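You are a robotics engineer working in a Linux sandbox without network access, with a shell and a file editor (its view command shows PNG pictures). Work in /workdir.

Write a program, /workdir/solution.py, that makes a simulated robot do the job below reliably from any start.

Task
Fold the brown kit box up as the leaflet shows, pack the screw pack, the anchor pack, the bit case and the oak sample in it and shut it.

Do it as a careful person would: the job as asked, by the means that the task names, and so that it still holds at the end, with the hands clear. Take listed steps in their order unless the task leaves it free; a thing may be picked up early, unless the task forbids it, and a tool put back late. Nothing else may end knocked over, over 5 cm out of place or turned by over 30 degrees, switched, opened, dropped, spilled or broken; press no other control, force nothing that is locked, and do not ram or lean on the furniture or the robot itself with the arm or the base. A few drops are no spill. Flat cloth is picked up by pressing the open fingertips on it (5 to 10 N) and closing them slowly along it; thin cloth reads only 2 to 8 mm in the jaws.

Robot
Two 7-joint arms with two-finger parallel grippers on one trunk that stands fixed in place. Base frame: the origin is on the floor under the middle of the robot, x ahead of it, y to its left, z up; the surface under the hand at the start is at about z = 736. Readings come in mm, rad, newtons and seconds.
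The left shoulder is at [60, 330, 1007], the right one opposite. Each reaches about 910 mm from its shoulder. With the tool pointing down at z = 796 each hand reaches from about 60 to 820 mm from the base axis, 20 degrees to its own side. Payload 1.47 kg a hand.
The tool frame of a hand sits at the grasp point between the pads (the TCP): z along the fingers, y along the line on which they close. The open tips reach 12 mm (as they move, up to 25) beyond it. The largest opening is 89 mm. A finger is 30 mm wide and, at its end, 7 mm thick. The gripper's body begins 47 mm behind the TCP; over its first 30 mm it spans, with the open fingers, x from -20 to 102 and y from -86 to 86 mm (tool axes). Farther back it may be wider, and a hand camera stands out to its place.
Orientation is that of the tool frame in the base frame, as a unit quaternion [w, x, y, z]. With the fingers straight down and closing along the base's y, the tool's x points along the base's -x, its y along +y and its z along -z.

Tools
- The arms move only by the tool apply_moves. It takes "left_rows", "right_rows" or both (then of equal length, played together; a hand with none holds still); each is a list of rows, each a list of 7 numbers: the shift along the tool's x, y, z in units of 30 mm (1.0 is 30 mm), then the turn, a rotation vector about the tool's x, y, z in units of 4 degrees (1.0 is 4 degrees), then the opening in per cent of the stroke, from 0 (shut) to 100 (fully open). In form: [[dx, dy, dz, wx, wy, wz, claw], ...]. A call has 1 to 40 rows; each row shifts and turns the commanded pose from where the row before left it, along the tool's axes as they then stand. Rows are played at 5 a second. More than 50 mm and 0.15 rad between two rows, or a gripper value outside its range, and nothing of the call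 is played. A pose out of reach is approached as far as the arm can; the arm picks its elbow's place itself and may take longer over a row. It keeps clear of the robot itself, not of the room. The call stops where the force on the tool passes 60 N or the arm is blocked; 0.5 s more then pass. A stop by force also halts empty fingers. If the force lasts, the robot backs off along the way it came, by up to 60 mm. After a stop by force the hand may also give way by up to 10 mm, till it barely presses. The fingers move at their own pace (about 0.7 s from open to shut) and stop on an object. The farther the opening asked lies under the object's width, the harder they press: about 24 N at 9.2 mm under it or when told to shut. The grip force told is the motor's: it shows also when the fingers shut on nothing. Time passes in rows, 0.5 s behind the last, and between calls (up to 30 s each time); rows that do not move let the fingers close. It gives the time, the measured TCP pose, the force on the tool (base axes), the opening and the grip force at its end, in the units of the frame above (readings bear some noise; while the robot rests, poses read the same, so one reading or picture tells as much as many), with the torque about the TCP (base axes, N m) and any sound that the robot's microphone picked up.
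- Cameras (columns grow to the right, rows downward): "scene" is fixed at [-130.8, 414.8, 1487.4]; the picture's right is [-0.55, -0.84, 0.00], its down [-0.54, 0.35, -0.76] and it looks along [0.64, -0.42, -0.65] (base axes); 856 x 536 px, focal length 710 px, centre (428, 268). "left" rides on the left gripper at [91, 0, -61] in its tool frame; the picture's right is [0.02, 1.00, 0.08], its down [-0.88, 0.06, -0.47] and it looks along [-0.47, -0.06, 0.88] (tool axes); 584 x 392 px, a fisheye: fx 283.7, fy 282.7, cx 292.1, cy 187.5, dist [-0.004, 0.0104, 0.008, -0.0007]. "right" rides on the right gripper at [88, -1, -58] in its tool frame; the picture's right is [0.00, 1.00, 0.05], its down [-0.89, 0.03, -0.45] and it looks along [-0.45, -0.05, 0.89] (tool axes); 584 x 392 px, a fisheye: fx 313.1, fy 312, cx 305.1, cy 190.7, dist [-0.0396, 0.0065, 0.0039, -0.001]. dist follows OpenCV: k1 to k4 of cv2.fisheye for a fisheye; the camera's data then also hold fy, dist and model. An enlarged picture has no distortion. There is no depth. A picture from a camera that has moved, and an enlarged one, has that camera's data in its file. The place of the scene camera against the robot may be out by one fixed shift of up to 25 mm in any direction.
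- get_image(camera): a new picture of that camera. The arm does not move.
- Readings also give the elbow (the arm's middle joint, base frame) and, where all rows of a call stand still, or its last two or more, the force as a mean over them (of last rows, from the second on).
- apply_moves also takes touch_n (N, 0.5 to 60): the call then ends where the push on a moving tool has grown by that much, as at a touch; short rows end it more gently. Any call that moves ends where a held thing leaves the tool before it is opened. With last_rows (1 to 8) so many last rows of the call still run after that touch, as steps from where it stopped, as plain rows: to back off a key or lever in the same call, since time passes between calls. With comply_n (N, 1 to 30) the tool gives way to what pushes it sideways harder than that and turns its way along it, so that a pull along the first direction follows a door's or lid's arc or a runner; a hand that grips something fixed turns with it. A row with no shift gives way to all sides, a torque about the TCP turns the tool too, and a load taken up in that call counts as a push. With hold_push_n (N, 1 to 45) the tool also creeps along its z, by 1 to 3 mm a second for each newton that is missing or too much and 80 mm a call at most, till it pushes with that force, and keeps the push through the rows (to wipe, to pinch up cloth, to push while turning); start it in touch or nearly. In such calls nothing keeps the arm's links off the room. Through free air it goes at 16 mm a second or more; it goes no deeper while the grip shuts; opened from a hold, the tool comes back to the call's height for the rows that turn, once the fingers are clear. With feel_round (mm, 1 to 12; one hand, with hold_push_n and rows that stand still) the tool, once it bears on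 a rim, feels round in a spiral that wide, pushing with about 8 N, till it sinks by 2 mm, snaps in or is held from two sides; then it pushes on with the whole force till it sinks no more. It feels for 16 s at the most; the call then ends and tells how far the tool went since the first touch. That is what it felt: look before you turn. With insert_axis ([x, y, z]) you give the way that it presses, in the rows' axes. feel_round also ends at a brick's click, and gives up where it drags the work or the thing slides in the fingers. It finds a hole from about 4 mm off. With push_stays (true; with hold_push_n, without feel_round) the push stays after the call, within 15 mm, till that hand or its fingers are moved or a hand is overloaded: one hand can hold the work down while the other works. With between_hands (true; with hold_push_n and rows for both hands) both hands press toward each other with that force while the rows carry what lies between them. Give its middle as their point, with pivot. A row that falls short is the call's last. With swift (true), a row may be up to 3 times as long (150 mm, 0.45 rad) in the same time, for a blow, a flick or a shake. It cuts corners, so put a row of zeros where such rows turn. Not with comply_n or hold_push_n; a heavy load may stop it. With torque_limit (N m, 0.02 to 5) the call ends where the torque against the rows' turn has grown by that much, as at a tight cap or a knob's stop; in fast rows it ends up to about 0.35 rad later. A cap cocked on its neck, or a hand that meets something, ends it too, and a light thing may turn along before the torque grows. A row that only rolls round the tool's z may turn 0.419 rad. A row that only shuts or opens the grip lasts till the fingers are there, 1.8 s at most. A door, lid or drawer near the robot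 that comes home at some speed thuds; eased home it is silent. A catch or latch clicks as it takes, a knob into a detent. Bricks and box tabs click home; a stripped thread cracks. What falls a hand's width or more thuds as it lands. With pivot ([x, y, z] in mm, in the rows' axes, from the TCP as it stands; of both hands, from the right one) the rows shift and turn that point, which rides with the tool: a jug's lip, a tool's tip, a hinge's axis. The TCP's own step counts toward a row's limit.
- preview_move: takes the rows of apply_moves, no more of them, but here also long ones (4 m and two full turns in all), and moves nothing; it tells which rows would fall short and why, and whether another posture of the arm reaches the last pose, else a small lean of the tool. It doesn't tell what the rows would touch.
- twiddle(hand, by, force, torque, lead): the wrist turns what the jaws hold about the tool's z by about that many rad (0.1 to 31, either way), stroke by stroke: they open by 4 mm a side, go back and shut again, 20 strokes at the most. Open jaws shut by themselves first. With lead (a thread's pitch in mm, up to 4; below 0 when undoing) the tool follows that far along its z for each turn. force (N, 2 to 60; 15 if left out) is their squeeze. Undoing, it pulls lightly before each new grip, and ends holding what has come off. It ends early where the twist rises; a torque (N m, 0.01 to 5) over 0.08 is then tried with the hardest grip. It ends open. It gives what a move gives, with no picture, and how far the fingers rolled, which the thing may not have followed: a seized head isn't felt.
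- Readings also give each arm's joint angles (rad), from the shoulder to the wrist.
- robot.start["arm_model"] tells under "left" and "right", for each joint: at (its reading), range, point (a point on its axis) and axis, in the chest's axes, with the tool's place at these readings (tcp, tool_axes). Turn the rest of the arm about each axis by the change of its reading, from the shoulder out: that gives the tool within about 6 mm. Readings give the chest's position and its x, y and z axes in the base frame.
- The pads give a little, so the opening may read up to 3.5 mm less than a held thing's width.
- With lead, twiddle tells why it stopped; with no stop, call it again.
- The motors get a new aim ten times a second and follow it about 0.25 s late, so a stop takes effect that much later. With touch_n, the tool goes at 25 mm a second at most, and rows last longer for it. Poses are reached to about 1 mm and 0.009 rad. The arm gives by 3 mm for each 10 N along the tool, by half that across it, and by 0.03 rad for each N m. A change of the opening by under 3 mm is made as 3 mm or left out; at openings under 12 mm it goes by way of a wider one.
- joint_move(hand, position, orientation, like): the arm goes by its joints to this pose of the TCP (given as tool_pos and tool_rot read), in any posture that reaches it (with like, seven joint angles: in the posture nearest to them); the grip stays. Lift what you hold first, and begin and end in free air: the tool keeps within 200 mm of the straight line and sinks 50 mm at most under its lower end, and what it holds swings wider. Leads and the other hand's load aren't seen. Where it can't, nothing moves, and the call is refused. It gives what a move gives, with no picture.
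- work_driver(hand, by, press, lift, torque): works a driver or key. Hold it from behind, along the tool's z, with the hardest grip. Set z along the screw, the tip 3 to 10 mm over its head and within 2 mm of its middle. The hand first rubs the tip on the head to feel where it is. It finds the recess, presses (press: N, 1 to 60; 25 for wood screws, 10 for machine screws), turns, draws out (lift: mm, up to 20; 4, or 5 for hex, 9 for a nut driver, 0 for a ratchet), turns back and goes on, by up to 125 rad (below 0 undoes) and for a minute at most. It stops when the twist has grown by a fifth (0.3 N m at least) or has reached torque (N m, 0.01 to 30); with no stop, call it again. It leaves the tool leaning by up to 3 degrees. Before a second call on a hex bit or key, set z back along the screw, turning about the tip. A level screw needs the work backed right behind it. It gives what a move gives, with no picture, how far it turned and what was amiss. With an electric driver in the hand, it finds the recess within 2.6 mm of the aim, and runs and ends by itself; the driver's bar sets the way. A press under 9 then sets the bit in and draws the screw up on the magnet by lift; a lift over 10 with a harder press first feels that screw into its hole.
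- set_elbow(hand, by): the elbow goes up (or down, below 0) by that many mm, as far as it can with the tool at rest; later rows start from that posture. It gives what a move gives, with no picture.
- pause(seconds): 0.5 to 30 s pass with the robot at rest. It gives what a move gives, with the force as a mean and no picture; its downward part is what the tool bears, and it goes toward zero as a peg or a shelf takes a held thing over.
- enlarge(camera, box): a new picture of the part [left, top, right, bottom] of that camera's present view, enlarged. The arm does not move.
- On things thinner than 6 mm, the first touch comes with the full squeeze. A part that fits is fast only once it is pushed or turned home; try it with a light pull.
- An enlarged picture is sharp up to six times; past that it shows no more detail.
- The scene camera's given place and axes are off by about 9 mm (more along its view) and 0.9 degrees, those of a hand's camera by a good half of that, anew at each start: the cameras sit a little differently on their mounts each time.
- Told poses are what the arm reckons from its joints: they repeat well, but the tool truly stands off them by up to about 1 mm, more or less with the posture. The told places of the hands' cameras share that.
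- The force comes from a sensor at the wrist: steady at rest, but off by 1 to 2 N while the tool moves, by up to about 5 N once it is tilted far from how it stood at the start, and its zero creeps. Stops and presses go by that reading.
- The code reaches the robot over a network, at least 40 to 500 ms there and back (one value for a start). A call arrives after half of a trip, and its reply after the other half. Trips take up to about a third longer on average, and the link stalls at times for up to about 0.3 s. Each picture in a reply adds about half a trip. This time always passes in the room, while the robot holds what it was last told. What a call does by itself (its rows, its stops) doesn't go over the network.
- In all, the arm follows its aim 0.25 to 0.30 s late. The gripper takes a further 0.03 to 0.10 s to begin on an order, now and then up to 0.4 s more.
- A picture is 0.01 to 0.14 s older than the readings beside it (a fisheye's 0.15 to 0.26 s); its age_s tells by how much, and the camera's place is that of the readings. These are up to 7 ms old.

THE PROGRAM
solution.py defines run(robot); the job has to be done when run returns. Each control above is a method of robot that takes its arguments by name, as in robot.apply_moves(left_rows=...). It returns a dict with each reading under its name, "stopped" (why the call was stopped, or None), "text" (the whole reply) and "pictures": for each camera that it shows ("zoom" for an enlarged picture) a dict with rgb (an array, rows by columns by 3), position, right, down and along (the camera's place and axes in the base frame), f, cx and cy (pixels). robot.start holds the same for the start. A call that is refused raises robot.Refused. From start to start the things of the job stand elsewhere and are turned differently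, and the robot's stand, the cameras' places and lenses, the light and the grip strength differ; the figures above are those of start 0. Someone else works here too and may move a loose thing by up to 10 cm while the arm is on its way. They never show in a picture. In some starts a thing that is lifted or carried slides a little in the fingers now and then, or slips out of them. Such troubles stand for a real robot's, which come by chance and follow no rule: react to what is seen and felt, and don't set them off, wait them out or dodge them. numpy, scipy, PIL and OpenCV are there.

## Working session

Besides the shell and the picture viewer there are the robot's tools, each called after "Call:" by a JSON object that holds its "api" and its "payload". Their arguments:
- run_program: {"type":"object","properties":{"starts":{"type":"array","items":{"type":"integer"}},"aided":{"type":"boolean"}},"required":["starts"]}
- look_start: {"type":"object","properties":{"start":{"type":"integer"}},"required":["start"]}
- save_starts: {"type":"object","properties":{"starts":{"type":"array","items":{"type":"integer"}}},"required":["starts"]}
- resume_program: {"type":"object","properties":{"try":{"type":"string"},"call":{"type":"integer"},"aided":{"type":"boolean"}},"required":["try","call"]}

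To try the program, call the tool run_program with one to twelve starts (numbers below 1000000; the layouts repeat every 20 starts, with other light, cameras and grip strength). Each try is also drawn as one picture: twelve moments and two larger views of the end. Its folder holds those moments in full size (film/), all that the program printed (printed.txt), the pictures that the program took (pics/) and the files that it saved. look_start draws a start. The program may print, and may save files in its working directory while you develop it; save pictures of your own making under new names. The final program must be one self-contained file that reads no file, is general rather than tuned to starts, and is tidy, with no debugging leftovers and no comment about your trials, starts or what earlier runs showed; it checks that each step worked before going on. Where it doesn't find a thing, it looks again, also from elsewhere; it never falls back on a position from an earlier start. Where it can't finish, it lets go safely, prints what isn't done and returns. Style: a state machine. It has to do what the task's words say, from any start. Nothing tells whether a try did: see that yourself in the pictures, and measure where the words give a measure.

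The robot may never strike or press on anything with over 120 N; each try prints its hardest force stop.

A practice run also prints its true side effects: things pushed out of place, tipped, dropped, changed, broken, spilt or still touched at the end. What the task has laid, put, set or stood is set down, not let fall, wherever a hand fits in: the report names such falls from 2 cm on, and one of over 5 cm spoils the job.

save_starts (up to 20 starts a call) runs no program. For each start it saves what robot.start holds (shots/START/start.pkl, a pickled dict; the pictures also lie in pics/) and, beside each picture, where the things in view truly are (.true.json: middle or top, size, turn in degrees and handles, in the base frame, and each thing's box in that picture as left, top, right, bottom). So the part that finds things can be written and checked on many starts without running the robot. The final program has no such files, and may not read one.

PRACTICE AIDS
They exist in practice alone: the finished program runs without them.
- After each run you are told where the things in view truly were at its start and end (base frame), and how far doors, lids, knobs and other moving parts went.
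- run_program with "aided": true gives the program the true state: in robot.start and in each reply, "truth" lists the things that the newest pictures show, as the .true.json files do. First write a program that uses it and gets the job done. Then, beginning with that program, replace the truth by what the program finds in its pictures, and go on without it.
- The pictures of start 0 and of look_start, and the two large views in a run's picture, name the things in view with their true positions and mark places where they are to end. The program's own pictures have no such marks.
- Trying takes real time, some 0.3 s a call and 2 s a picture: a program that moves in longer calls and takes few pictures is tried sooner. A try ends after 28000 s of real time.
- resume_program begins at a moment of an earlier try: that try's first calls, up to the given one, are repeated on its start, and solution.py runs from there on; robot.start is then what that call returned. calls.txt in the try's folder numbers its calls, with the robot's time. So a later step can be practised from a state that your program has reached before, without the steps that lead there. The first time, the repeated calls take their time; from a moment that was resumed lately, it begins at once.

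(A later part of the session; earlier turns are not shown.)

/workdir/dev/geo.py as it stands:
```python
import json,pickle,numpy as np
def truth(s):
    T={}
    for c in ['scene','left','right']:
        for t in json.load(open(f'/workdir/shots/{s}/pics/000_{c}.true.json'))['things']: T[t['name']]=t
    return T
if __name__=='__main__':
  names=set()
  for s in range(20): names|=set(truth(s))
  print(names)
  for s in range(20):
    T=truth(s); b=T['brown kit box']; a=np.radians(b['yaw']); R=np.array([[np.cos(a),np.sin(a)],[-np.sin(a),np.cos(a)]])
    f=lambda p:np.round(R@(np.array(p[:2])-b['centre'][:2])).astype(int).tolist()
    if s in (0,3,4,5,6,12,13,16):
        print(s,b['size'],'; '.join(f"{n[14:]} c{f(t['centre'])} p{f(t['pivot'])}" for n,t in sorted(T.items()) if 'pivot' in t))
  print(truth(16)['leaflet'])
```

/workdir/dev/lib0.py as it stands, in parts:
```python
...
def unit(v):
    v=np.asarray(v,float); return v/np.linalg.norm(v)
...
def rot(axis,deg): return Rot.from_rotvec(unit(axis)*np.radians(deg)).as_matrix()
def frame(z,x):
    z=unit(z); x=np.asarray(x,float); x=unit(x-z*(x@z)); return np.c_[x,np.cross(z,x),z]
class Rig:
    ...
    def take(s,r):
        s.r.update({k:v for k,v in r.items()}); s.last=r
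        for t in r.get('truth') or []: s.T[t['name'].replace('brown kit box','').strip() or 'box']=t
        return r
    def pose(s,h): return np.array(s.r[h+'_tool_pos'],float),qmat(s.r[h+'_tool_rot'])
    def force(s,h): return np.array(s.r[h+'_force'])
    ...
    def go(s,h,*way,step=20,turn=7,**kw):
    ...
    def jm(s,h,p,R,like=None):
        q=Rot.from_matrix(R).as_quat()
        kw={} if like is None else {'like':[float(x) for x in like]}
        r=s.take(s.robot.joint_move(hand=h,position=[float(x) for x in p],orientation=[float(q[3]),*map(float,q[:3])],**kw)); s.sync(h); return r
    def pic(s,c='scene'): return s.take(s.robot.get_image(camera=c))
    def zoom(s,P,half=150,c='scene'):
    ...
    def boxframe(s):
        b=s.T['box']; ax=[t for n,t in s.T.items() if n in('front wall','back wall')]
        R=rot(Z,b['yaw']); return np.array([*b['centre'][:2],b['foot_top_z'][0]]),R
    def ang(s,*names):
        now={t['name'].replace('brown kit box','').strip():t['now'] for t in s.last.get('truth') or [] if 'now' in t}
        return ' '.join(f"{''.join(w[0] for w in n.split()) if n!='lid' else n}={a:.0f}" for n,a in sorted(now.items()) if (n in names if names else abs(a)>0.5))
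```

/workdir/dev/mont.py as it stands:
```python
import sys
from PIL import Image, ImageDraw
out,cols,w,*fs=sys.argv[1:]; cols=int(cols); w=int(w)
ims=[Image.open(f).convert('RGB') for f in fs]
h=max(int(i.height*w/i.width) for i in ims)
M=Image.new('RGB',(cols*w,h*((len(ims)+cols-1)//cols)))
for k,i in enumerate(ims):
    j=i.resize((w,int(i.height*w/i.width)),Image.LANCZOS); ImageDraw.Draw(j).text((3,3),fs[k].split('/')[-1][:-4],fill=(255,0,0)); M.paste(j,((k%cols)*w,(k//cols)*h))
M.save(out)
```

View /workdir/dev/v.png

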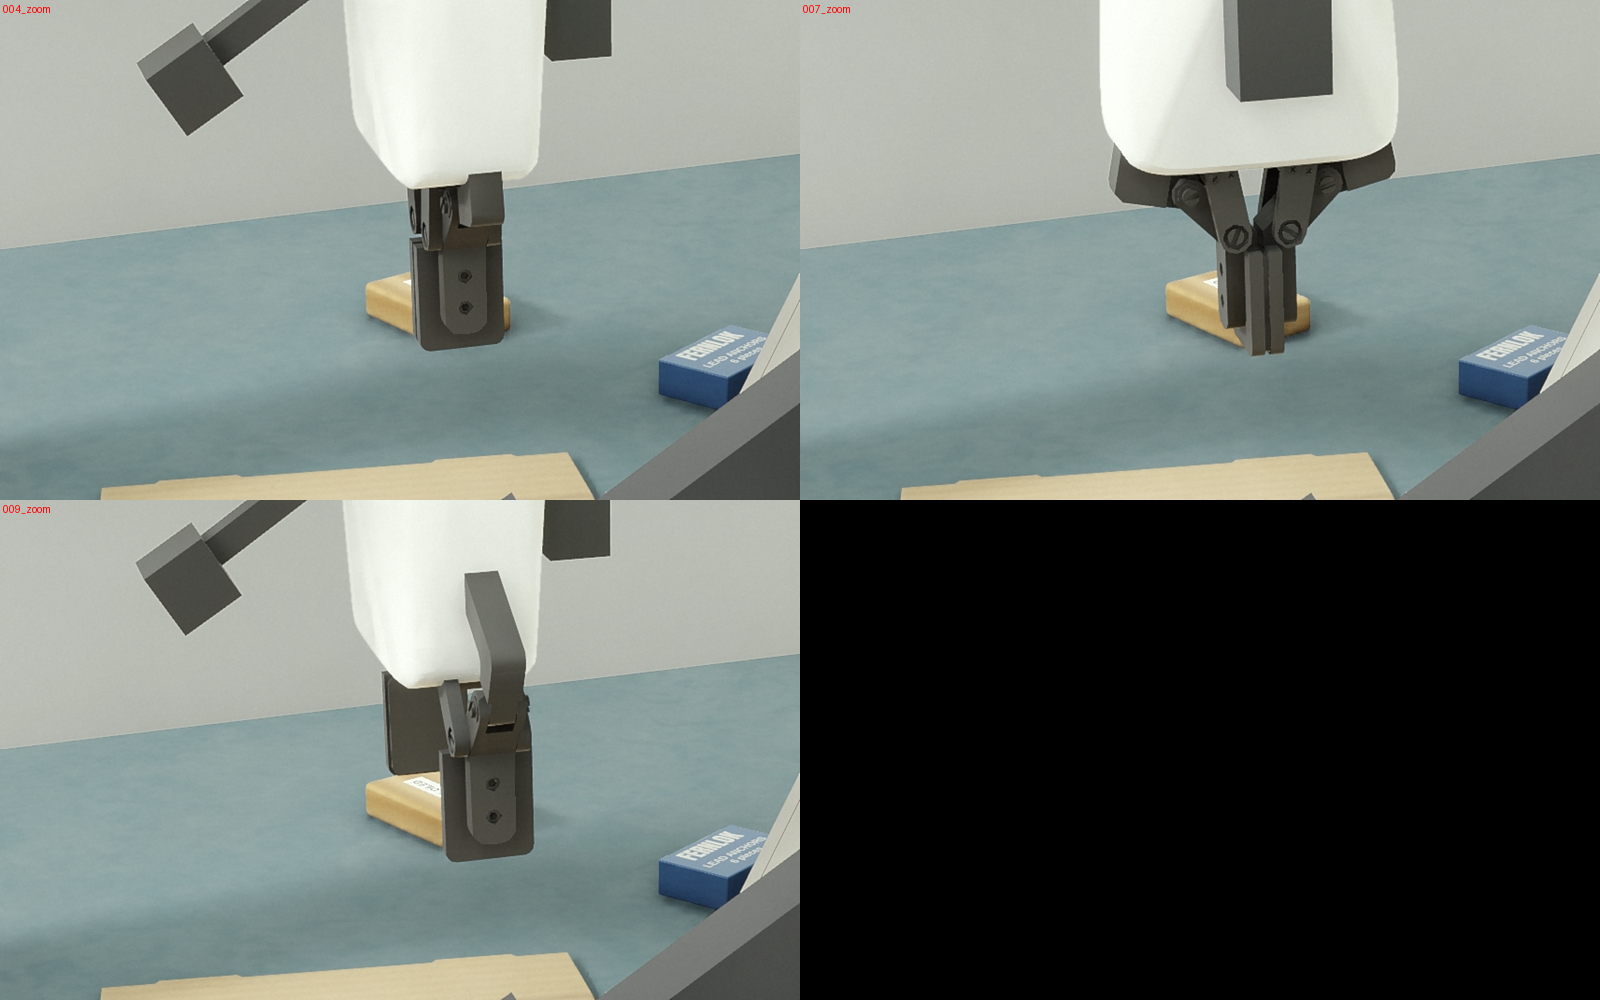

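```bash
cd /workdir && cat > dev/kin.py <<'E'
class Kin:
    def __init__(s,m,chest_p,chest_R):
        s.q0=np.array(m['at']); s.lim=np.array(m['range']); C=np.array(chest_R).T; c=np.array(chest_p)
        s.P=np.array(m['point'])@C.T+c; s.A=np.array([unit(a) for a in m['axis']])@C.T
        s.tcp=C@np.array(m['tcp'])+c; s.R0=C@np.array(m['tool_axes']).T
    def fk(s,q):
        R=np.eye(3); t=np.zeros(3); P=np.zeros((7,3)); A=np.zeros((7,3))
        Rs=Rot.from_rotvec(s.A*(np.asarray(q)-s.q0)[:,None]).as_matrix()
        for i in range(7):
            P[i]=R@s.P[i]+t; A[i]=R@s.A[i]
            t=t+R@(s.P[i]-Rs[i]@s.P[i]); R=R@Rs[i]
        return R@s.tcp+t,R@s.R0,P,A
    def ik(s,p,R,q,it=60):
        q=np.array(q,float)
        for _ in range(it):
            pp,RR,P,A=s.fk(q)
            e=np.r_[(p-pp)/300,Rot.from_matrix(R@RR.T).as_rotvec()]
            if np.abs(e).max()<1e-3: break
            J=np.r_[np.cross(A,pp-P).T/300,A.T]
            d=J.T@np.linalg.solve(J@J.T+1e-3*np.eye(6),e)
            q=q+d*min(1,0.4/np.abs(d).max())
        return q,np.abs(e).max()
    def natural(s,p,R):
        w=np.asarray(p)-R[:,2]*250-s.P[0]; sg=s.A[0][2]
        q=np.array([sg*np.arctan2(w[1],w[0]),0.2,0,1.5,0,1.2,0])
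        _,RR,_,A=s.fk(q); x=R[:,0]
        q[6]=np.arctan2(np.cross(RR[:,0],x)@A[6],RR[:,0]@x)
        q,e=s.ik(p,R,q); q[6]=(q[6]+np.pi)%(2*np.pi)-np.pi
        return q,e
E
cat dev/lib0.py dev/kin.py > /tmp/t.py; cat >> /tmp/t.py <<'E'
import pickle
np.set_printoptions(precision=2)
d=pickle.load(open('shots/16/start.pkl','rb'))
K={h:Kin(d['arm_model'][h],d['chest position'],d['chest axes']) for h in('left','right')}
print(K['left'].fk([-1.178, -0.756, 1.426, 2.238, 0.817, 1.187, 2.964])[:3])
for h in K:
    print(K[h].fk(np.zeros(7)))
    for x in ([1,0,0],[0,1,0],[0,-1,0],[-1,0,0]):
        q,e=K[h].natural(np.array([480,30,765.]),frame(-Z,x)); print(h,x,q,e,K[h].fk(q)[2][3:5].ravel())
for s in range(20):
    d=pickle.load(open(f'shots/{s}/start.pkl','rb')); print(s,d['left_joint angles'],d['right_joint angles'])
E
python3 /tmp/t.py
```

```text
(array([450.67, 150.72, 900.2 ]), array([[-1.  , -0.01,  0.  ],
       [-0.01,  1.  ,  0.  ],
       [-0.  ,  0.  , -1.  ]]), array([[  60.23,  330.18, 1007.  ],
       [  60.23,  330.18, 1007.  ],
       [ -16.82,  144.46, 1220.2 ],
       [  33.33,  129.68, 1225.37],
       [ 375.54,  136.02, 1146.84],
       [ 375.54,  136.02, 1146.84],
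       [ 450.35,  150.21, 1050.  ]]))
(array([ -40.56,  330.25, 1889.33]), array([[-1., -0.,  0.],
       [ 0., -1., -0.],
       [ 0., -0.,  1.]]), array([[  60.23,  330.18, 1007.  ],
       [  60.23,  330.18, 1007.  ],
       [  60.2 ,  330.19, 1300.05],
       [ 112.73,  330.18, 1300.  ],
       [  35.27,  330.22, 1642.52],
       [  35.27,  330.22, 1642.52],
       [ -40.67,  330.24, 1739.53]]), array([[ 0.,  0., -1.],
       [ 0.,  1.,  0.],
       [ 0., -0., -1.],
       [ 0.,  1., -0.],
       [ 0.,  0., -1.],
       [ 0.,  1.,  0.],
       [-0.,  0., -1.]]))
left [1, 0, 0] [ 0.62  0.46  0.    2.06 -0.    0.62  0.62] 5.1791953422177057e-05 [ 205.12  226.65 1245.53  418.32   74.19 1011.81]
left [0, 1, 0] [ 0.62  0.46 -0.    2.06  0.    0.62  2.19] 5.120720121093806e-05 [ 204.99  226.6  1245.59  418.21   74.26 1011.81]
left [0, -1, 0] [ 0.62  0.46 -0.    2.06  0.    0.62 -0.95] 5.1058933387745734e-05 [ 205.    226.53 1245.54  418.19   74.09 1011.81]
left [-1, 0, 0] [ 0.62  0.46  0.    2.06 -0.    0.62 -2.52] 5.2105618526638866e-05 [ 205.02  226.69 1245.61  418.13   74.23 1011.81]
(array([ -40.93, -329.67, 1889.25]), array([[-1., -0.,  0.],
       [ 0., -1.,  0.],
       [ 0.,  0.,  1.]]), array([[  59.97, -329.82, 1007.  ],
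       [  59.97, -329.82, 1007.  ],
       [  60.02, -329.82, 1299.97],
       [ 112.52, -329.85, 1299.97],
       [  34.97, -329.81, 1642.41],
       [  34.97, -329.81, 1642.41],
       [ -41.02, -329.71, 1739.45]]), array([[ 0.,  0.,  1.],
       [ 0.,  1.,  0.],
       [ 0.,  0.,  1.],
       [ 0.,  1., -0.],
       [ 0.,  0.,  1.],
       [ 0.,  1.,  0.],
       [ 0.,  0.,  1.]]))
right [1, 0, 0] [ 0.71  0.56  0.    1.9  -0.    0.69  0.71] 1.7575420224034132e-05 [ 211.95 -199.83 1227.44  422.41  -19.55 1011.84]
right [0, 1, 0] [ 0.71  0.56 -0.    1.9   0.    0.69 -0.86] 1.7238188938411743e-05 [ 211.84 -199.65 1227.42  422.34  -19.4  1011.84]
right [0, -1, 0] [ 0.71  0.56 -0.    1.9   0.    0.69  2.28] 1.7296130947291508e-05 [ 211.78 -199.73 1227.51  422.26  -19.55 1011.84]
right [-1, 0, 0] [ 0.71  0.56  0.    1.9  -0.    0.69 -2.43] 1.7600987680642294e-05 [ 211.89 -199.82 1227.48  422.26  -19.49 1011.84]
0 [1.599, -0.724, -1.093, 2.08, -0.632, 1.468, -2.436] [-0.438, 0.14, -0.257, 1.78, 0.037, 1.227, 2.438]
1 [0.766, -0.377, -0.155, 2.105, -0.058, 1.41, -2.512] [1.143, -0.3, -0.62, 2.004, -0.175, 1.388, -2.564]
2 [1.426, -0.86, -0.754, 2.131, -0.548, 1.693, -2.339] [0.578, -0.108, -0.068, 2.053, -0.009, 1.199, -2.63]
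3 [1.346, -0.34, -0.969, 2.138, -0.298, 1.218, -2.63] [0.792, -0.265, -0.129, 2.023, -0.035, 1.382, -2.468]
4 [0.885, -0.346, -0.237, 2.08, -0.082, 1.4, -2.466] [1.136, -0.468, -0.668, 2.22, -0.293, 1.311, -2.539]
5 [-0.154, 0.401, 0.496, 1.543, -0.197, 1.246, -2.772] [1.154, -0.339, -0.648, 2.11, -0.208, 1.309, -2.553]
6 [1.646, -0.716, -0.972, 2.152, -0.576, 1.466, -2.264] [0.541, -0.094, -0.023, 2.004, -0.002, 1.232, -2.621]
7 [1.264, -0.454, -0.768, 2.222, -0.325, 1.271, -2.494] [1.134, -0.22, -0.607, 2.03, -0.129, 1.295, -2.567]
8 [0.457, -0.089, -0.084, 2.121, -0.009, 1.11, -2.765] [1.588, -0.698, -1.089, 2.204, -0.623, 1.356, -2.372]
9 [1.433, -0.581, -0.801, 2.016, -0.405, 1.557, -2.414] [-0.663, -0.265, -0.093, 2.117, -0.026, 1.29, 2.396]
10 [0.869, -0.239, -0.408, 2.18, -0.101, 1.183, -2.632] [1.649, -0.531, -1.093, 1.974, -0.469, 1.445, -2.459]
11 [1.548, -0.787, -1.033, 2.084, -0.654, 1.538, -2.438] [1.133, -0.213, -0.6, 2.002, -0.124, 1.319, -2.567]
12 [0.897, -0.272, -0.433, 2.145, -0.12, 1.25, -2.627] [0.794, -0.15, -0.29, 2.051, -0.045, 1.236, -2.62]
13 [0.752, -0.553, -0.475, 2.204, -0.244, 1.443, -2.77] [0.463, -0.049, 0.094, 1.878, 0.005, 1.309, -2.592]
14 [0.559, -0.539, -0.264, 2.21, -0.134, 1.457, -2.796] [0.457, -0.084, 0.072, 1.948, 0.005, 1.279, -2.615]
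15 [-1.197, -0.346, 0.887, 2.07, 0.276, 1.306, 2.728] [0.499, 0.023, 0.093, 1.958, -0.002, 1.162, -2.548]
16 [-1.178, -0.208, 0.883, 1.944, 0.164, 1.333, 2.798] [0.049, 0.133, 0.466, 1.843, -0.065, 1.182, -2.606]
17 [1.14, -0.78, -0.86, 2.128, -0.564, 1.583, -2.7] [0.543, 0.154, 0.161, 1.719, -0.026, 1.271, -2.433]
18 [-0.904, -0.269, 0.061, 2.046, 0.017, 1.361, 2.295] [0.829, -0.274, -0.164, 2.009, -0.045, 1.401, -2.463]
19 [1.435, -0.99, -0.976, 2.229, -0.768, 1.606, -2.423] [0.822, -0.003, -0.234, 1.862, -0.002, 1.285, -2.553]
```

View /workdir/runs/003_start16/film.png

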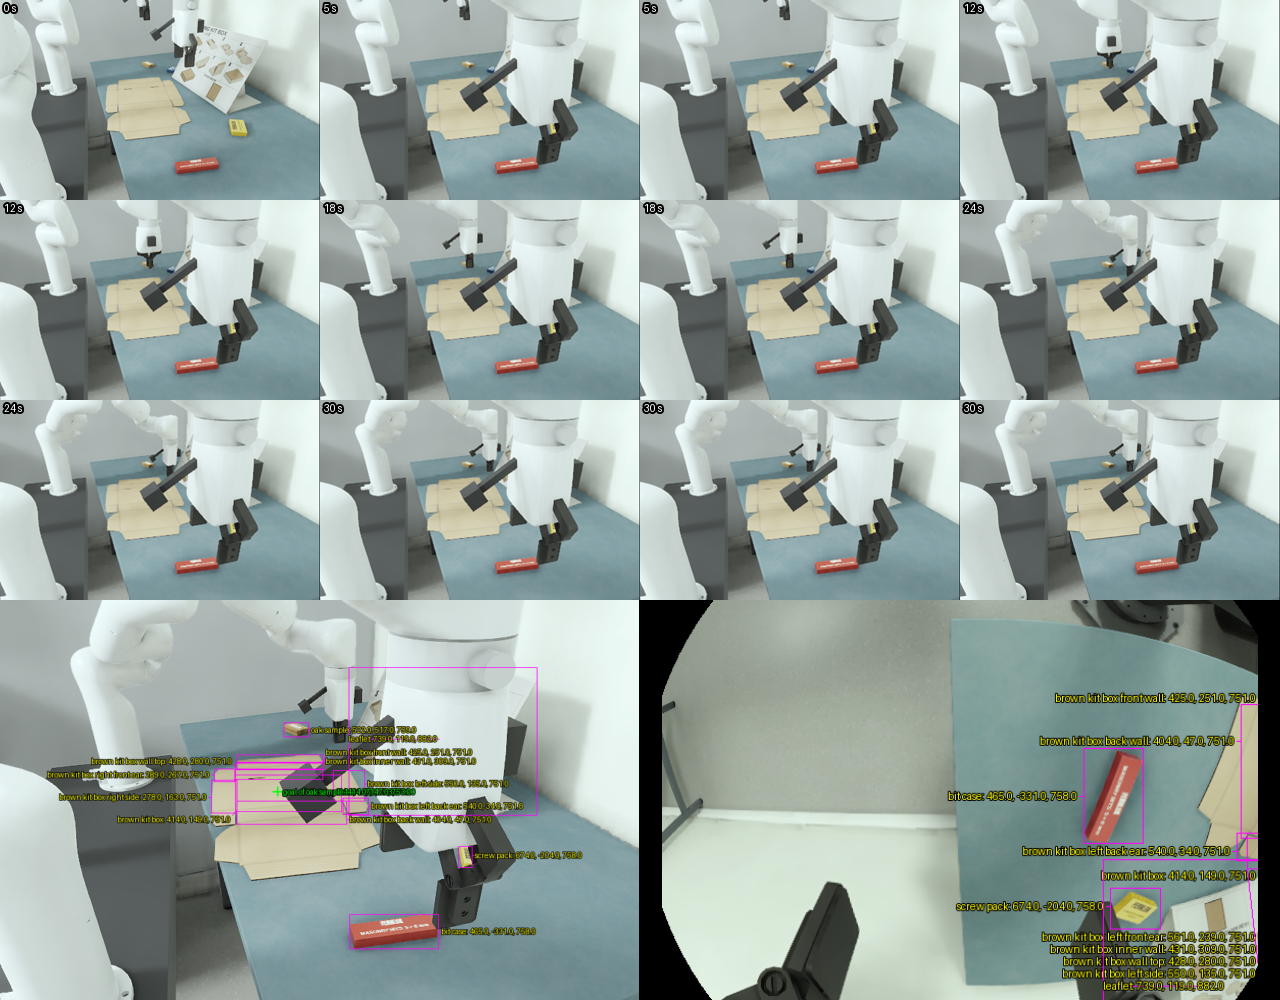

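Call:
{"api": "save_starts", "payload": {"starts": [20,24,25,40,44,37,57]}}

```text
shots/20: start.pkl, pics/000_scene.true.json, pics/000_right.true.json, pics/000_left.true.json
shots/24: start.pkl, pics/000_scene.true.json, pics/000_right.true.json, pics/000_left.true.json
shots/25: start.pkl, pics/000_scene.true.json, pics/000_right.true.json, pics/000_left.true.json
shots/40: start.pkl, pics/000_scene.true.json, pics/000_right.true.json, pics/000_left.true.json
shots/44: start.pkl, pics/000_scene.true.json, pics/000_right.true.json, pics/000_left.true.json
shots/37: start.pkl, pics/000_scene.true.json, pics/000_right.true.json, pics/000_left.true.json
shots/57: start.pkl, pics/000_scene.true.json, pics/000_right.true.json, pics/000_left.true.json
```

```bash
cd /workdir && python3 -c "
import sys; sys.path.insert(0,'dev')
from geo import *
for s in [0,20,40,4,24,44,5,25,17,37,57]:
    T=truth(s)
    d=pickle.load(open(f'shots/{s}/start.pkl','rb'))
    b=T['brown kit box']
    print(s,b['centre'],b['size'],b['yaw'],'L',d['left_tool_pos'],'R',d['right_tool_pos'],d['pictures']['scene']['position'],[ (p['f'],p.get('model'),p['rgb'].shape[:2]) for p in d['pictures'].values()])
    print('    ',' | '.join(f\"{n[:3]} {[int(x) for x in T[n]['centre']]} {[int(x) for x in T[n]['size']]} {int(T[n]['yaw'])}\" for n in ['screw pack','anchor pack','bit case','oak sample'] if n in T))
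import numpy as np
from scipy.spatial.transform import Rotation as Rot
for h in ('left','right'):
  A=[]
  for s in list(range(20))+[20,40,24,44,25,37,57]:
    d=pickle.load(open(f'shots/{s}/start.pkl','rb')); p=d['pictures'][h]; q=d[h+'_tool_rot']; R=Rot.from_quat(q[1:]+q[:1]).as_matrix()
    A.append([*(R.T@(p['position']-d[h+'_tool_pos'])),*(R.T@p['along']),p['f'],p.get('model')=='fisheye',*p['rgb'].shape[:2]])
  A=np.array(A); print(A.min(0).round(2),A.max(0).round(2))
"
cat > dev/cam.py <<'E'
import cv2
def project(k,P):
    d=np.asarray(P,float)-k['position']; x,y,z=d@k['right'],d@k['down'],d@k['along']
    if k.get('model')=='fisheye':
        r=np.hypot(x,y)+1e-9; th=np.arctan2(r,z); t2=th*th; c=k['dist']
        m=th*(1+t2*(c[0]+t2*(c[1]+t2*(c[2]+t2*c[3]))))/r
        return np.stack([k['cx']+k['f']*x*m,k['cy']+k['fy']*y*m],-1)
    z=np.maximum(z,1e-3)
    return np.stack([k['cx']+k['f']*x/z,k['cy']+k.get('fy',k['f'])*y/z],-1)
def ortho(k,O,U,V,nu,nv):
    P=np.asarray(O)+np.arange(nu)[None,:,None]*np.asarray(U)+np.arange(nv)[:,None,None]*np.asarray(V)
    uv=project(k,P).astype(np.float32)
    return cv2.remap(k['rgb'],uv[...,0],uv[...,1],cv2.INTER_LINEAR)
E
cat dev/lib0.py dev/cam.py > /tmp/t.py; cat >> /tmp/t.py <<'E'
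import pickle,sys; sys.path.insert(0,'dev')
from geo import truth
from PIL import Image
M=np.zeros((5*250,4*400,3),np.uint8)
for s in range(20):
    d=pickle.load(open(f'shots/{s}/start.pkl','rb')); z=truth(s)['brown kit box']['foot_top_z'][1]
    im=ortho(d['pictures']['scene'],[1100,850,z],[0,-4,0],[-4,0,0],400,250)
    cv2.putText(im,str(s),(5,20),0,0.7,(255,0,0),2)
    M[s//4*250:s//4*250+250,s%4*400:s%4*400+400]=im
Image.fromarray(M).save('dev/v.png')
E
python3 /tmp/t.py
```

```text
0 [477.0, 32.0, 738.0] [212.0, 158.0, 3.0] 141.0 L [463.8, 264.4, 1023.9] R [462.0, -653.9, 1000.7] [-130.8  414.8 1487.4] [(710.0, None, (536, 856)), (313.1, 'fisheye', (392, 584)), (283.7, 'fisheye', (392, 584))]
     scr [778, -273, 745] [76, 49, 18] 60 | anc [453, 421, 746] [71, 47, 19] -161 | bit [550, 312, 746] [107, 27, 18] 163 | oak [588, -276, 745] [70, 44, 18] -9
20 [477.0, 32.0, 738.0] [212.0, 158.0, 3.0] 141.0 L [412.5, 209.8, 1049.5] R [434.4, -160.0, 1033.6] [  167.3 -1142.2  2050. ] [(736.3, None, (536, 856)), (294.6, 'fisheye', (392, 584)), (313.4, 'fisheye', (392, 584))]
     scr [778, -273, 745] [76, 49, 18] 60 | anc [453, 421, 746] [71, 47, 19] -161 | bit [550, 312, 746] [107, 27, 18] 163 | oak [588, -276, 745] [70, 44, 18] -9
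40 [477.0, 32.0, 738.0] [212.0, 158.0, 3.0] 141.0 L [506.2, 235.8, 997.8] R [507.7, -220.5, 987.0] [ 191.4  -26.9 1795.6] [(681.6, None, (536, 856)), (322.0, 'fisheye', (392, 584)), (292.2, 'fisheye', (392, 584))]
     scr [778, -273, 745] [76, 49, 18] 60 | anc [453, 421, 746] [71, 47, 19] -161 | bit [550, 312, 746] [107, 27, 18] 163 | oak [588, -276, 745] [70, 44, 18] -9
4 [631.0, -71.0, 748.0] [197.0, 149.0, 3.0] 3.0 L [374.2, 116.6, 1070.5] R [413.5, -207.9, 1023.9] [ 145.4 -630.8 1356.4] [(616.7, None, (536, 856)), (313.1, 'fisheye', (392, 584)), (303.9, 'fisheye', (392, 584))]
     scr [603, -355, 756] [77, 50, 19] -3 | anc [503, -345, 756] [69, 46, 19] 78 | bit [512, 363, 755] [110, 27, 17] 66 | oak [887, 219, 755] [70, 44, 18] 4
24 [631.0, -71.0, 748.0] [197.0, 149.0, 3.0] 3.0 L [371.9, 121.7, 1085.3] R [409.0, -216.5, 1072.4] [ 396.2  515.8 1643.9] [(518.6, None, (536, 856)), (333.6, 'fisheye', (392, 584)), (323.1, 'fisheye', (392, 584))]
     scr [603, -355, 756] [77, 50, 19] -3 | anc [503, -345, 756] [69, 46, 19] 78 | bit [512, 363, 755] [110, 27, 17] 66 | oak [887, 219, 755] [70, 44, 18] 4
44 [631.0, -71.0, 748.0] [197.0, 149.0, 3.0] 3.0 L [448.9, 113.8, 1031.3] R [416.0, -203.2, 1028.9] [ -126.1 -1177.5  1802.3] [(736.3, None, (536, 856)), (314.2, 'fisheye', (392, 584)), (294.5, 'fisheye', (392, 584))]
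     scr [603, -355, 756] [77, 50, 19] -3 | anc [503, -345, 756] [69, 46, 19] 78 | bit [512, 363, 755] [110, 27, 17] 66 | oak [887, 219, 755] [70, 44, 18] 4
5 [469.0, -77.0, 743.0] [218.0, 162.0, 3.0] 25.0 L [620.8, 189.3, 975.0] R [429.3, -171.9, 1035.8] [ 277.5 -824.7 1364.8] [(632.9, None, (536, 856)), (319.2, 'fisheye', (392, 584)), (314.5, 'fisheye', (392, 584))]
     scr [498, -368, 751] [83, 53, 19] -87 | anc [392, 409, 750] [70, 46, 17] -83 | bit [636, -404, 749] [107, 27, 16] -64 | oak [581, 394, 750] [70, 44, 18] -132
25 [469.0, -77.0, 743.0] [218.0, 162.0, 3.0] 25.0 L [551.8, 230.8, 978.1] R [401.1, -230.1, 1070.0] [ 266.9 -139.6 1837. ] [(725.9, None, (536, 856)), (285.0, 'fisheye', (392, 584)), (324.8, 'fisheye', (392, 584))]
     scr [498, -368, 751] [83, 53, 19] -87 | anc [392, 409, 750] [70, 46, 17] -83 | bit [636, -404, 749] [107, 27, 16] -64 | oak [581, 394, 750] [70, 44, 18] -132
17 [430.0, 271.0, 734.0] [218.0, 148.0, 3.0] -171.0 L [415.7, 371.0, 1062.7] R [462.5, 2.6, 1014.9] [ 175.6    2.1 1776.7] [(594.6, None, (536, 856)), (327.3, 'fisheye', (392, 584)), (315.2, 'fisheye', (392, 584))]
     scr [633, -189, 741] [78, 50, 18] 149 | anc [365, 520, 742] [68, 45, 19] -167 | bit [411, -159, 740] [112, 28, 16] 18 | oak [646, 513, 741] [70, 44, 18] -22
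37 [430.0, 271.0, 734.0] [218.0, 148.0, 3.0] -171.0 L [420.9, 395.8, 1020.5] R [461.1, -36.6, 1012.7] [  -8.9   21.5 1466.7] [(345.8, None, (536, 856)), (314.1, 'fisheye', (392, 584)), (294.8, 'fisheye', (392, 584))]
     scr [633, -189, 741] [78, 50, 18] 149 | anc [365, 520, 742] [68, 45, 19] -167 | bit [411, -159, 740] [112, 28, 16] 18 | oak [646, 513, 741] [70, 44, 18] -22
57 [430.0, 271.0, 734.0] [218.0, 148.0, 3.0] -171.0 L [449.3, 466.9, 991.2] R [460.4, 43.0, 1035.7] [  96.4  155.6 1764. ] [(736.3, None, (536, 856)), (301.1, 'fisheye', (392, 584)), (316.2, 'fisheye', (392, 584))]
     scr [633, -189, 741] [78, 50, 18] 149 | anc [365, 520, 742] [68, 45, 19] -167 | bit [411, -159, 740] [112, 28, 16] 18 | oak [646, 513, 741] [70, 44, 18] -22
[ 8.499e+01 -6.300e+00 -6.500e+01 -5.900e-01 -6.000e-02  8.100e-01
  2.837e+02  1.000e+00  3.920e+02  5.840e+02] [ 9.479e+01  6.090e+00 -5.820e+01 -4.400e-01  7.000e-02  8.900e-01
  3.381e+02  1.000e+00  3.920e+02  5.840e+02]
[ 8.23e+01 -7.23e+00 -6.49e+01 -5.80e-01 -7.00e-02  8.10e-01  2.85e+02
  1.00e+00  3.92e+02  5.84e+02] [ 9.331e+01  5.700e+00 -5.750e+01 -4.400e-01  7.000e-02  9.000e-01
  3.336e+02  1.000e+00  3.920e+02  5.840e+02]
```

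View /workdir/dev/v.png

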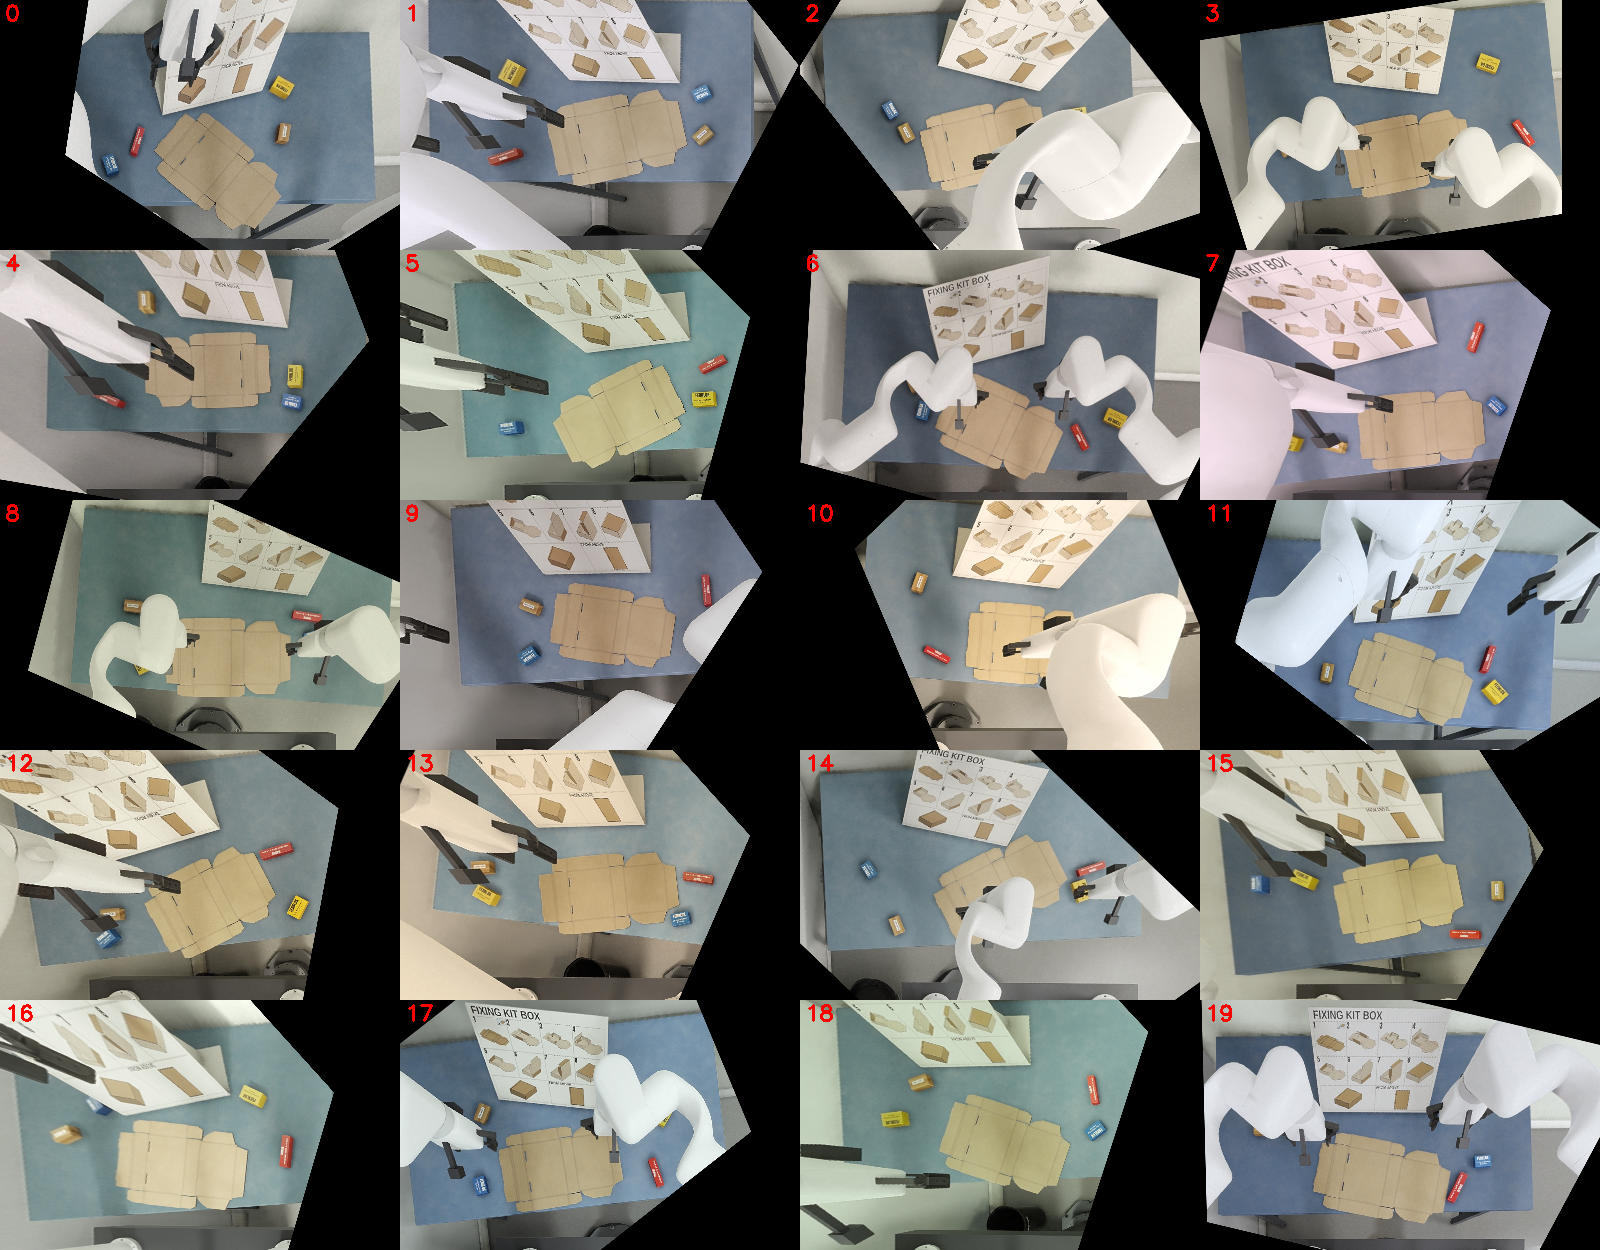

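```bash
cd /workdir && cat > dev/lib1.py <<'E'
TIP=24.3
_log=open('log.txt','w')
def print(*a):
    _log.write(' '.join(str(x) for x in a)+'\n'); _log.flush()
class Exp(Rig):
    def setup(s):
        st=s.robot.start
        s.K={h:Kin(st['arm_model'][h],s.r['chest position'],s.r['chest axes']) for h in('left','right')}
        s.O,s.B=s.boxframe(); s.W,s.D=s.T['box']['size'][:2]
        s.F,s.Bk=('left','right') if s.B[1,1]<0 else ('right','left')
    def w(s,p): return s.O+s.B@np.asarray(p,float)
    def loc(s,P): return s.B.T@(np.asarray(P)-s.O)
    def tp(s,p,R,c=None,*a):
        R=s.B@R; return (s.w(p)-R[:,2]*TIP,R,c,*a)
    def tip(s,h,cmd=False):
        p,R=s.cmd[h] if cmd else s.pose(h); return s.loc(p+R[:,2]*TIP)
    def f(s,h): return s.B.T@s.force(h)
    def jump(s,h,p,R):
        P,R,_=s.tp(p,R); q,e=s.K[h].natural(P,R); r=s.jm(h,P,R,q); print('jump',h,q.round(2).tolist(),r[h+'_joint angles'],r['stopped'],r['time_s']); return r
    def rep(s,h,tag=''):
        print(tag,'t',s.r['time_s'],'tip',s.tip(h),'F',s.f(h),s.ang(),'box',s.loc(s.T['box']['centre']).round(0),s.T['box']['yaw'],s.T['box']['tilt'])
def ori(cam,lean=(0,0)):
    l=np.array([*lean,0.],float); a=np.linalg.norm(l)
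    R=frame(-Z,[*cam,0])
    return R if a<1e-6 else rot(np.cross(Z,l),a)@R
E
cat > dev/e2.py <<'E'
def run(robot):
    g=Exp(robot); g.setup(); F,B=g.F,g.Bk; W,D=g.W,g.D
    print({n:(g.loc(t['centre'])[:2].round().tolist(),g.loc(t['pivot'])[:2].round().tolist()) for n,t in g.T.items() if 'pivot' in t})
    g.go(F,(None,None,0)); g.go(B,(None,None,0))
    RB=ori((0,1),(-8,25)); RF=ori((0,-1),(3,0))
    g.jump(F,[W/2+60,-30,150],RF)
    g.jump(B,[-10,40,150],RB)
    g.go(B,g.tp([-10,40,25],RB)); g.go(B,g.tp([-10,40,0],RB),step=3,touch_n=3); g.rep(B,'touch')
    g.go(B,g.tp(g.tip(B,1)-Z*6,RB),step=2); g.rep(B,'hold')
    print(g.r['right_joint angles'])
    g.go(F,g.tp([W/2+60,-20,12],RF)); g.go(F,g.tp([W/2+60,-20,-5],RF),step=2,touch_n=2); g.rep(F,'table')
    z0=g.tip(F)[2]
    g.pic(F); g.zoom(g.w([W/2,0,20]),130)
    g.go(F,g.tp([W/2+60,-20,z0+0.5],RF)); g.go(F,g.tp([W/2+45,-20,z0+0.5],RF),step=1,touch_n=2); g.rep(F,'edge')
    e=g.tip(F,1); H=g.tip(F)[0]-7-W/2; print('H',H,e)
    def arc(a,dr): return g.tp(e+np.array([(H-dr)*np.cos(np.radians(a))-H,0,(H-dr)*np.sin(np.radians(a))]),RF)
    for a in (0,5,10,20,30,40,50):
        g.go(F,arc(a,1.0),step=3); g.rep(F,f'arc{a}')
    g.zoom(g.w([W/2,0,20]),130)
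    def at(a,h): return g.tp([W/2+7+1.5/np.sin(np.radians(a))+h/np.tan(np.radians(a)),-20,h+1.5],RF)
    for a in (70,90,110,130):
        g.go(F,at(a,28),step=5); g.rep(F,f'push{a}')
        g.go(F,at(a-10,28),step=5); g.rep(F,f'  -10')
        g.go(F,g.tp([W/2+60,-20,30],RF),step=10); g.rep(F,f'free')
    g.take(robot.pause(seconds=20)); g.rep(F,'later')
    g.zoom(g.w([W/2,0,20]),130); g.pic(F); g.pic(B)
E
dev/mk dev/lib0.py dev/kin.py dev/lib1.py dev/e2.py
```

```text
(no output)
```

Call:
{"api": "run_program", "payload": {"starts": [1], "aided": true}}

```text
start 1: the program ran to its end; ended at 87 s after 37 calls; force stops 0; side effects: kit box is still touched; picture: runs/005_start1/film.png
truly, at the start (base frame, mm): brown kit box middle [535.0, 29.0, 737.0], turned -168.0 degrees; screw pack middle [786.0, 353.0, 745.0], turned 152.0 degrees; brown kit box inside top [535.0, 28.0, 738.0], turned -168.0 degrees; anchor pack middle [709.0, -367.0, 744.0], turned 114.0 degrees; bit case middle [467.0, 385.0, 744.0], turned 109.0 degrees; oak sample middle [549.0, -371.0, 744.0], turned -49.0 degrees; brown kit box right lid wing middle [457.0, -199.0, 737.0], turned to 0.0 degrees (shut 90.0, open 0.0); brown kit box right back ear middle [425.0, -100.0, 737.0], turned to 0.0 degrees (shut 90.0, open 0.0); brown kit box right front ear middle [383.0, 106.0, 737.0], turned to -0.0 degrees (shut 90.0, open 0.0); brown kit box lid middle [576.0, -171.0, 737.0], turned to 0.0 degrees (shut 90.0, open 0.0); brown kit box right side middle [404.0, 2.0, 737.0], turned to 0.0 degrees (shut 90.0, open 0.0); brown kit box back wall middle [556.0, -74.0, 737.0], turned to -0.0 degrees (shut 90.0, open 0.0); brown kit box wall top middle [507.0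, 161.0, 737.0], turned to -0.0 degrees (shut 90.0, open 0.0); brown kit box front wall middle [513.0, 132.0, 737.0], turned to -0.0 degrees (shut 90.0, open 0.0); brown kit box inner wall middle [501.0, 189.0, 737.0], turned to -0.0 degrees (shut 90.0, open 0.0); brown kit box lid flap middle [595.0, -265.0, 737.0], turned to 0.0 degrees (shut 90.0, open 0.0)
truly, at the end (base frame, mm): brown kit box middle [536.0, 30.0, 737.0], turned -168.0 degrees; screw pack middle [786.0, 353.0, 745.0], turned 152.0 degrees; brown kit box inside top [537.0, 28.0, 738.0], turned -168.0 degrees; anchor pack middle [709.0, -367.0, 744.0], turned 114.0 degrees; oak sample middle [549.0, -371.0, 744.0], turned -49.0 degrees; brown kit box back wall middle [558.0, -73.0, 737.0], turned to -0.0 degrees (shut 90.0, open 0.0); brown kit box right side middle [406.0, 3.0, 737.0], turned to 0.4 degrees (shut 90.0, open 0.0); brown kit box right front ear middle [385.0, 107.0, 737.0], turned to -0.0 degrees (shut 90.0, open 0.0); brown kit box left side middle [667.0, 57.0, 737.0], turned to 0.0 degrees (shut 90.0, open 0.0); brown kit box left back ear middle [688.0, -46.0, 737.0], turned to 0.0 degrees (shut 90.0, open 0.0); brown kit box right back ear middle [427.0, -100.0, 737.0], turned to 0.0 degrees (shut 90.0, open 0.0); brown kit box lid middle [578.0, -171.0, 737.0], turned to 0.0 degrees (shut 90.0, open 0.0); brown kit box front wall middle [515.0, 133.0, 737.0], turned to -0.0 degrees (shut 90.0, open 0.0); brown kit box wall top middle [509.0, 162.0, 737.0], turned to -0.0 degrees (shut 90.0, open 0.0); brown kit box left lid wing middle [699.0, -149.0, 737.0], turned to 0.0 degrees (shut 90.0, open 0.0); brown kit box left front ear middle [645.0, 161.0, 737.0], turned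 to -0.0 degrees (shut 90.0, open 0.0)
truly, parts that move: brown kit box right lid wing turns from 90 (shut) to 0 (open) degrees: 0 at the start, 0 to 0 on the way, 0 at the end; brown kit box right back ear turns from 90 (shut) to 0 (open) degrees: 0 at the start, 0 to 0 on the way, 0 at the end; brown kit box right front ear turns from 90 (shut) to 0 (open) degrees: -0 at the start, -0 to -0 on the way, -0 at the end; brown kit box lid turns from 90 (shut) to 0 (open) degrees: 0 at the start, 0 to 0 on the way, 0 at the end; brown kit box right side turns from 90 (shut) to 0 (open) degrees: 0 at the start, 0 to 0.4 on the way, 0.4 at the end; brown kit box back wall turns from 90 (shut) to 0 (open) degrees: -0 at the start, -0 to -0 on the way, -0 at the end; brown kit box wall top turns from 90 (shut) to 0 (open) degrees: -0 at the start, -0 to -0 on the way, -0 at the end; brown kit box front wall turns from 90 (shut) to 0 (open) degrees: -0 at the start, -0 to -0 on the way, -0 at the end
```

```bash
cd /workdir; cat > dev/last <<'E'
#!/bin/bash
ls -d /workdir/runs/* | tail -${1:-1} | head -1
E
chmod +x dev/last; R=$(dev/last); ls $R; cat $R/log.txt; python3 dev/mont.py dev/v.png 3 530 $(ls $R/pics/*.png | grep -v /000_)
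```

```text
calls.txt
film
film.png
log.txt
pics
printed.txt
solution.py
{'right lid wing': ([124.0, 207.0], [104.0, 204.0]), 'right back ear': ([134.0, 103.0], [134.0, 75.0]), 'right front ear': ([133.0, -107.0], [134.0, -77.0]), 'lid': ([1.0, 204.0], [1.0, 131.0]), 'right side': ([134.0, -1.0], [107.0, -1.0]), 'back wall': ([1.0, 105.0], [0.0, 79.0]), 'wall top': ([-0.0, -135.0], [-0.0, -132.0]), 'front wall': ([0.0, -105.0], [-0.0, -79.0]), 'inner wall': ([-0.0, -164.0], [-1.0, -138.0]), 'lid flap': ([2.0, 300.0], [2.0, 278.0])}
jump left [0.81, -0.07, -0.01, 2.31, -0.06, 0.88, 2.62] [0.703, -0.075, 0.105, 2.307, -0.051, 0.878, 2.621] None 9.8
jump right [0.31, 0.49, 0.11, 1.6, 0.45, 1.14, 1.57] [0.325, 0.49, 0.098, 1.599, 0.447, 1.148, 1.567] None 15.4
  stopped right stopped in row 7 (right hand): the force on the tool changed by as much as was asked; the commanded pose now lies on the row's line, as far along as the tool got
touch t 19.8 tip [-10.2  39.9  10.3] F [-0.4 -0.2  1. ]  box [0. 0. 2.] -168.0 0
hold t 21.2 tip [-10.9  40.2   9.7] F [2.8 1.8 9.6]  box [-0. -1.  2.] -168.0 0
[0.325, 0.712, 0.113, 1.665, 0.504, 0.887, 1.433]
  stopped left stopped in row 9 (left hand): the force on the tool changed by as much as was asked; the commanded pose now lies on the row's line, as far along as the tool got
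table t 26.4 tip [167.  -20.   -4.4] F [ 0.2 -0.   0.5]  box [-0. -1.  2.] -168.0 0
  stopped left stopped in row 4 (left hand): the force on the tool changed by as much as was asked; the commanded pose now lies on the row's line, as far along as the tool got
edge t 30.1 tip [164.7 -20.3  -4.2] F [ 0.8 -0.1  0.2]  box [-0. -1.  2.] -168.0 0
H 50.717734966742256 [164.7 -20.3  -4.2]
arc0 t 31.3 tip [164.6 -20.2  -4.4] F [2.6 0.4 0.8]  box [-0. -1.  2.] -168.0 0
arc5 t 32.5 tip [163.5 -20.1   0.8] F [ 0.5 -0.4  0.2]  box [-1. -1.  2.] -168.0 0
arc10 t 33.7 tip [163.3 -20.2   4.1] F [ 0.1 -0.   0.4]  box [-1. -1.  2.] -168.0 0
arc20 t 35.1 tip [160.2 -20.4  12.7] F [-0.  -0.2  0. ]  box [-1. -1.  2.] -168.0 0
arc30 t 36.6 tip [156.8 -20.4  21.4] F [-0.  -0.1  0.1]  box [-1. -1.  2.] -168.0 0
arc40 t 38.0 tip [151.2 -20.6  27.8] F [ 0.2 -0.2  0.3]  box [-1. -1.  2.] -168.0 0
arc50 t 39.4 tip [146.  -20.5  33.9] F [0.1 0.2 0.4]  box [-1. -1.  2.] -168.0 0
push70 t 41.9 tip [125.3 -19.7  29.5] F [ 0.3  0.3 -0.1]  box [-1. -1.  2.] -168.0 0
  -10 t 43.1 tip [131.9 -19.9  29.1] F [ 0.2 -0.   0.3]  box [-1. -1.  2.] -168.0 0
free t 44.7 tip [166.9 -20.2  29.8] F [ 0.1 -0.   0.3]  box [-1. -1.  2.] -168.0 0
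push90 t 47.7 tip [114.8 -19.8  29.6] F [0.1 0.1 0.3]  box [-1. -1.  2.] -168.0 0
  -10 t 48.7 tip [120.4 -19.8  29.4] F [-0.1  0.   0.3]  box [-1. -1.  2.] -168.0 0
free t 50.6 tip [167.  -20.3  29.9] F [-0.1  0.   0.1]  box [-1. -1.  2.] -168.0 0
push110 t 54.0 tip [105.8 -20.2  29.4] F [0.1 0.2 0.2]  box [-1. -1.  2.] -168.0 0
  -10 t 55.2 tip [110.6 -19.9  29.5] F [0.3 0.3 0.2]  box [-1. -1.  2.] -168.0 0
free t 57.2 tip [167.4 -20.3  30.1] F [ 0.1  0.1 -0.1]  box [-1. -1.  2.] -168.0 0
push130 t 61.0 tip [ 92.  -20.1  29.3] F [ 0.4 -0.2  0.2]  box [-1. -1.  2.] -168.0 0
  -10 t 62.2 tip [ 99.7 -19.4  29.7] F [ 0.2 -0.1  0.2]  box [-1. -1.  2.] -168.0 0
free t 64.4 tip [167.4 -20.   29.6] F [ 0.2 -0.   0.2]  box [-1. -1.  2.] -168.0 0
later t 85.2 tip [166.9 -20.   29.8] F [ 0.1 -0.2  0. ]  box [-1. -1.  2.] -168.0 0
```

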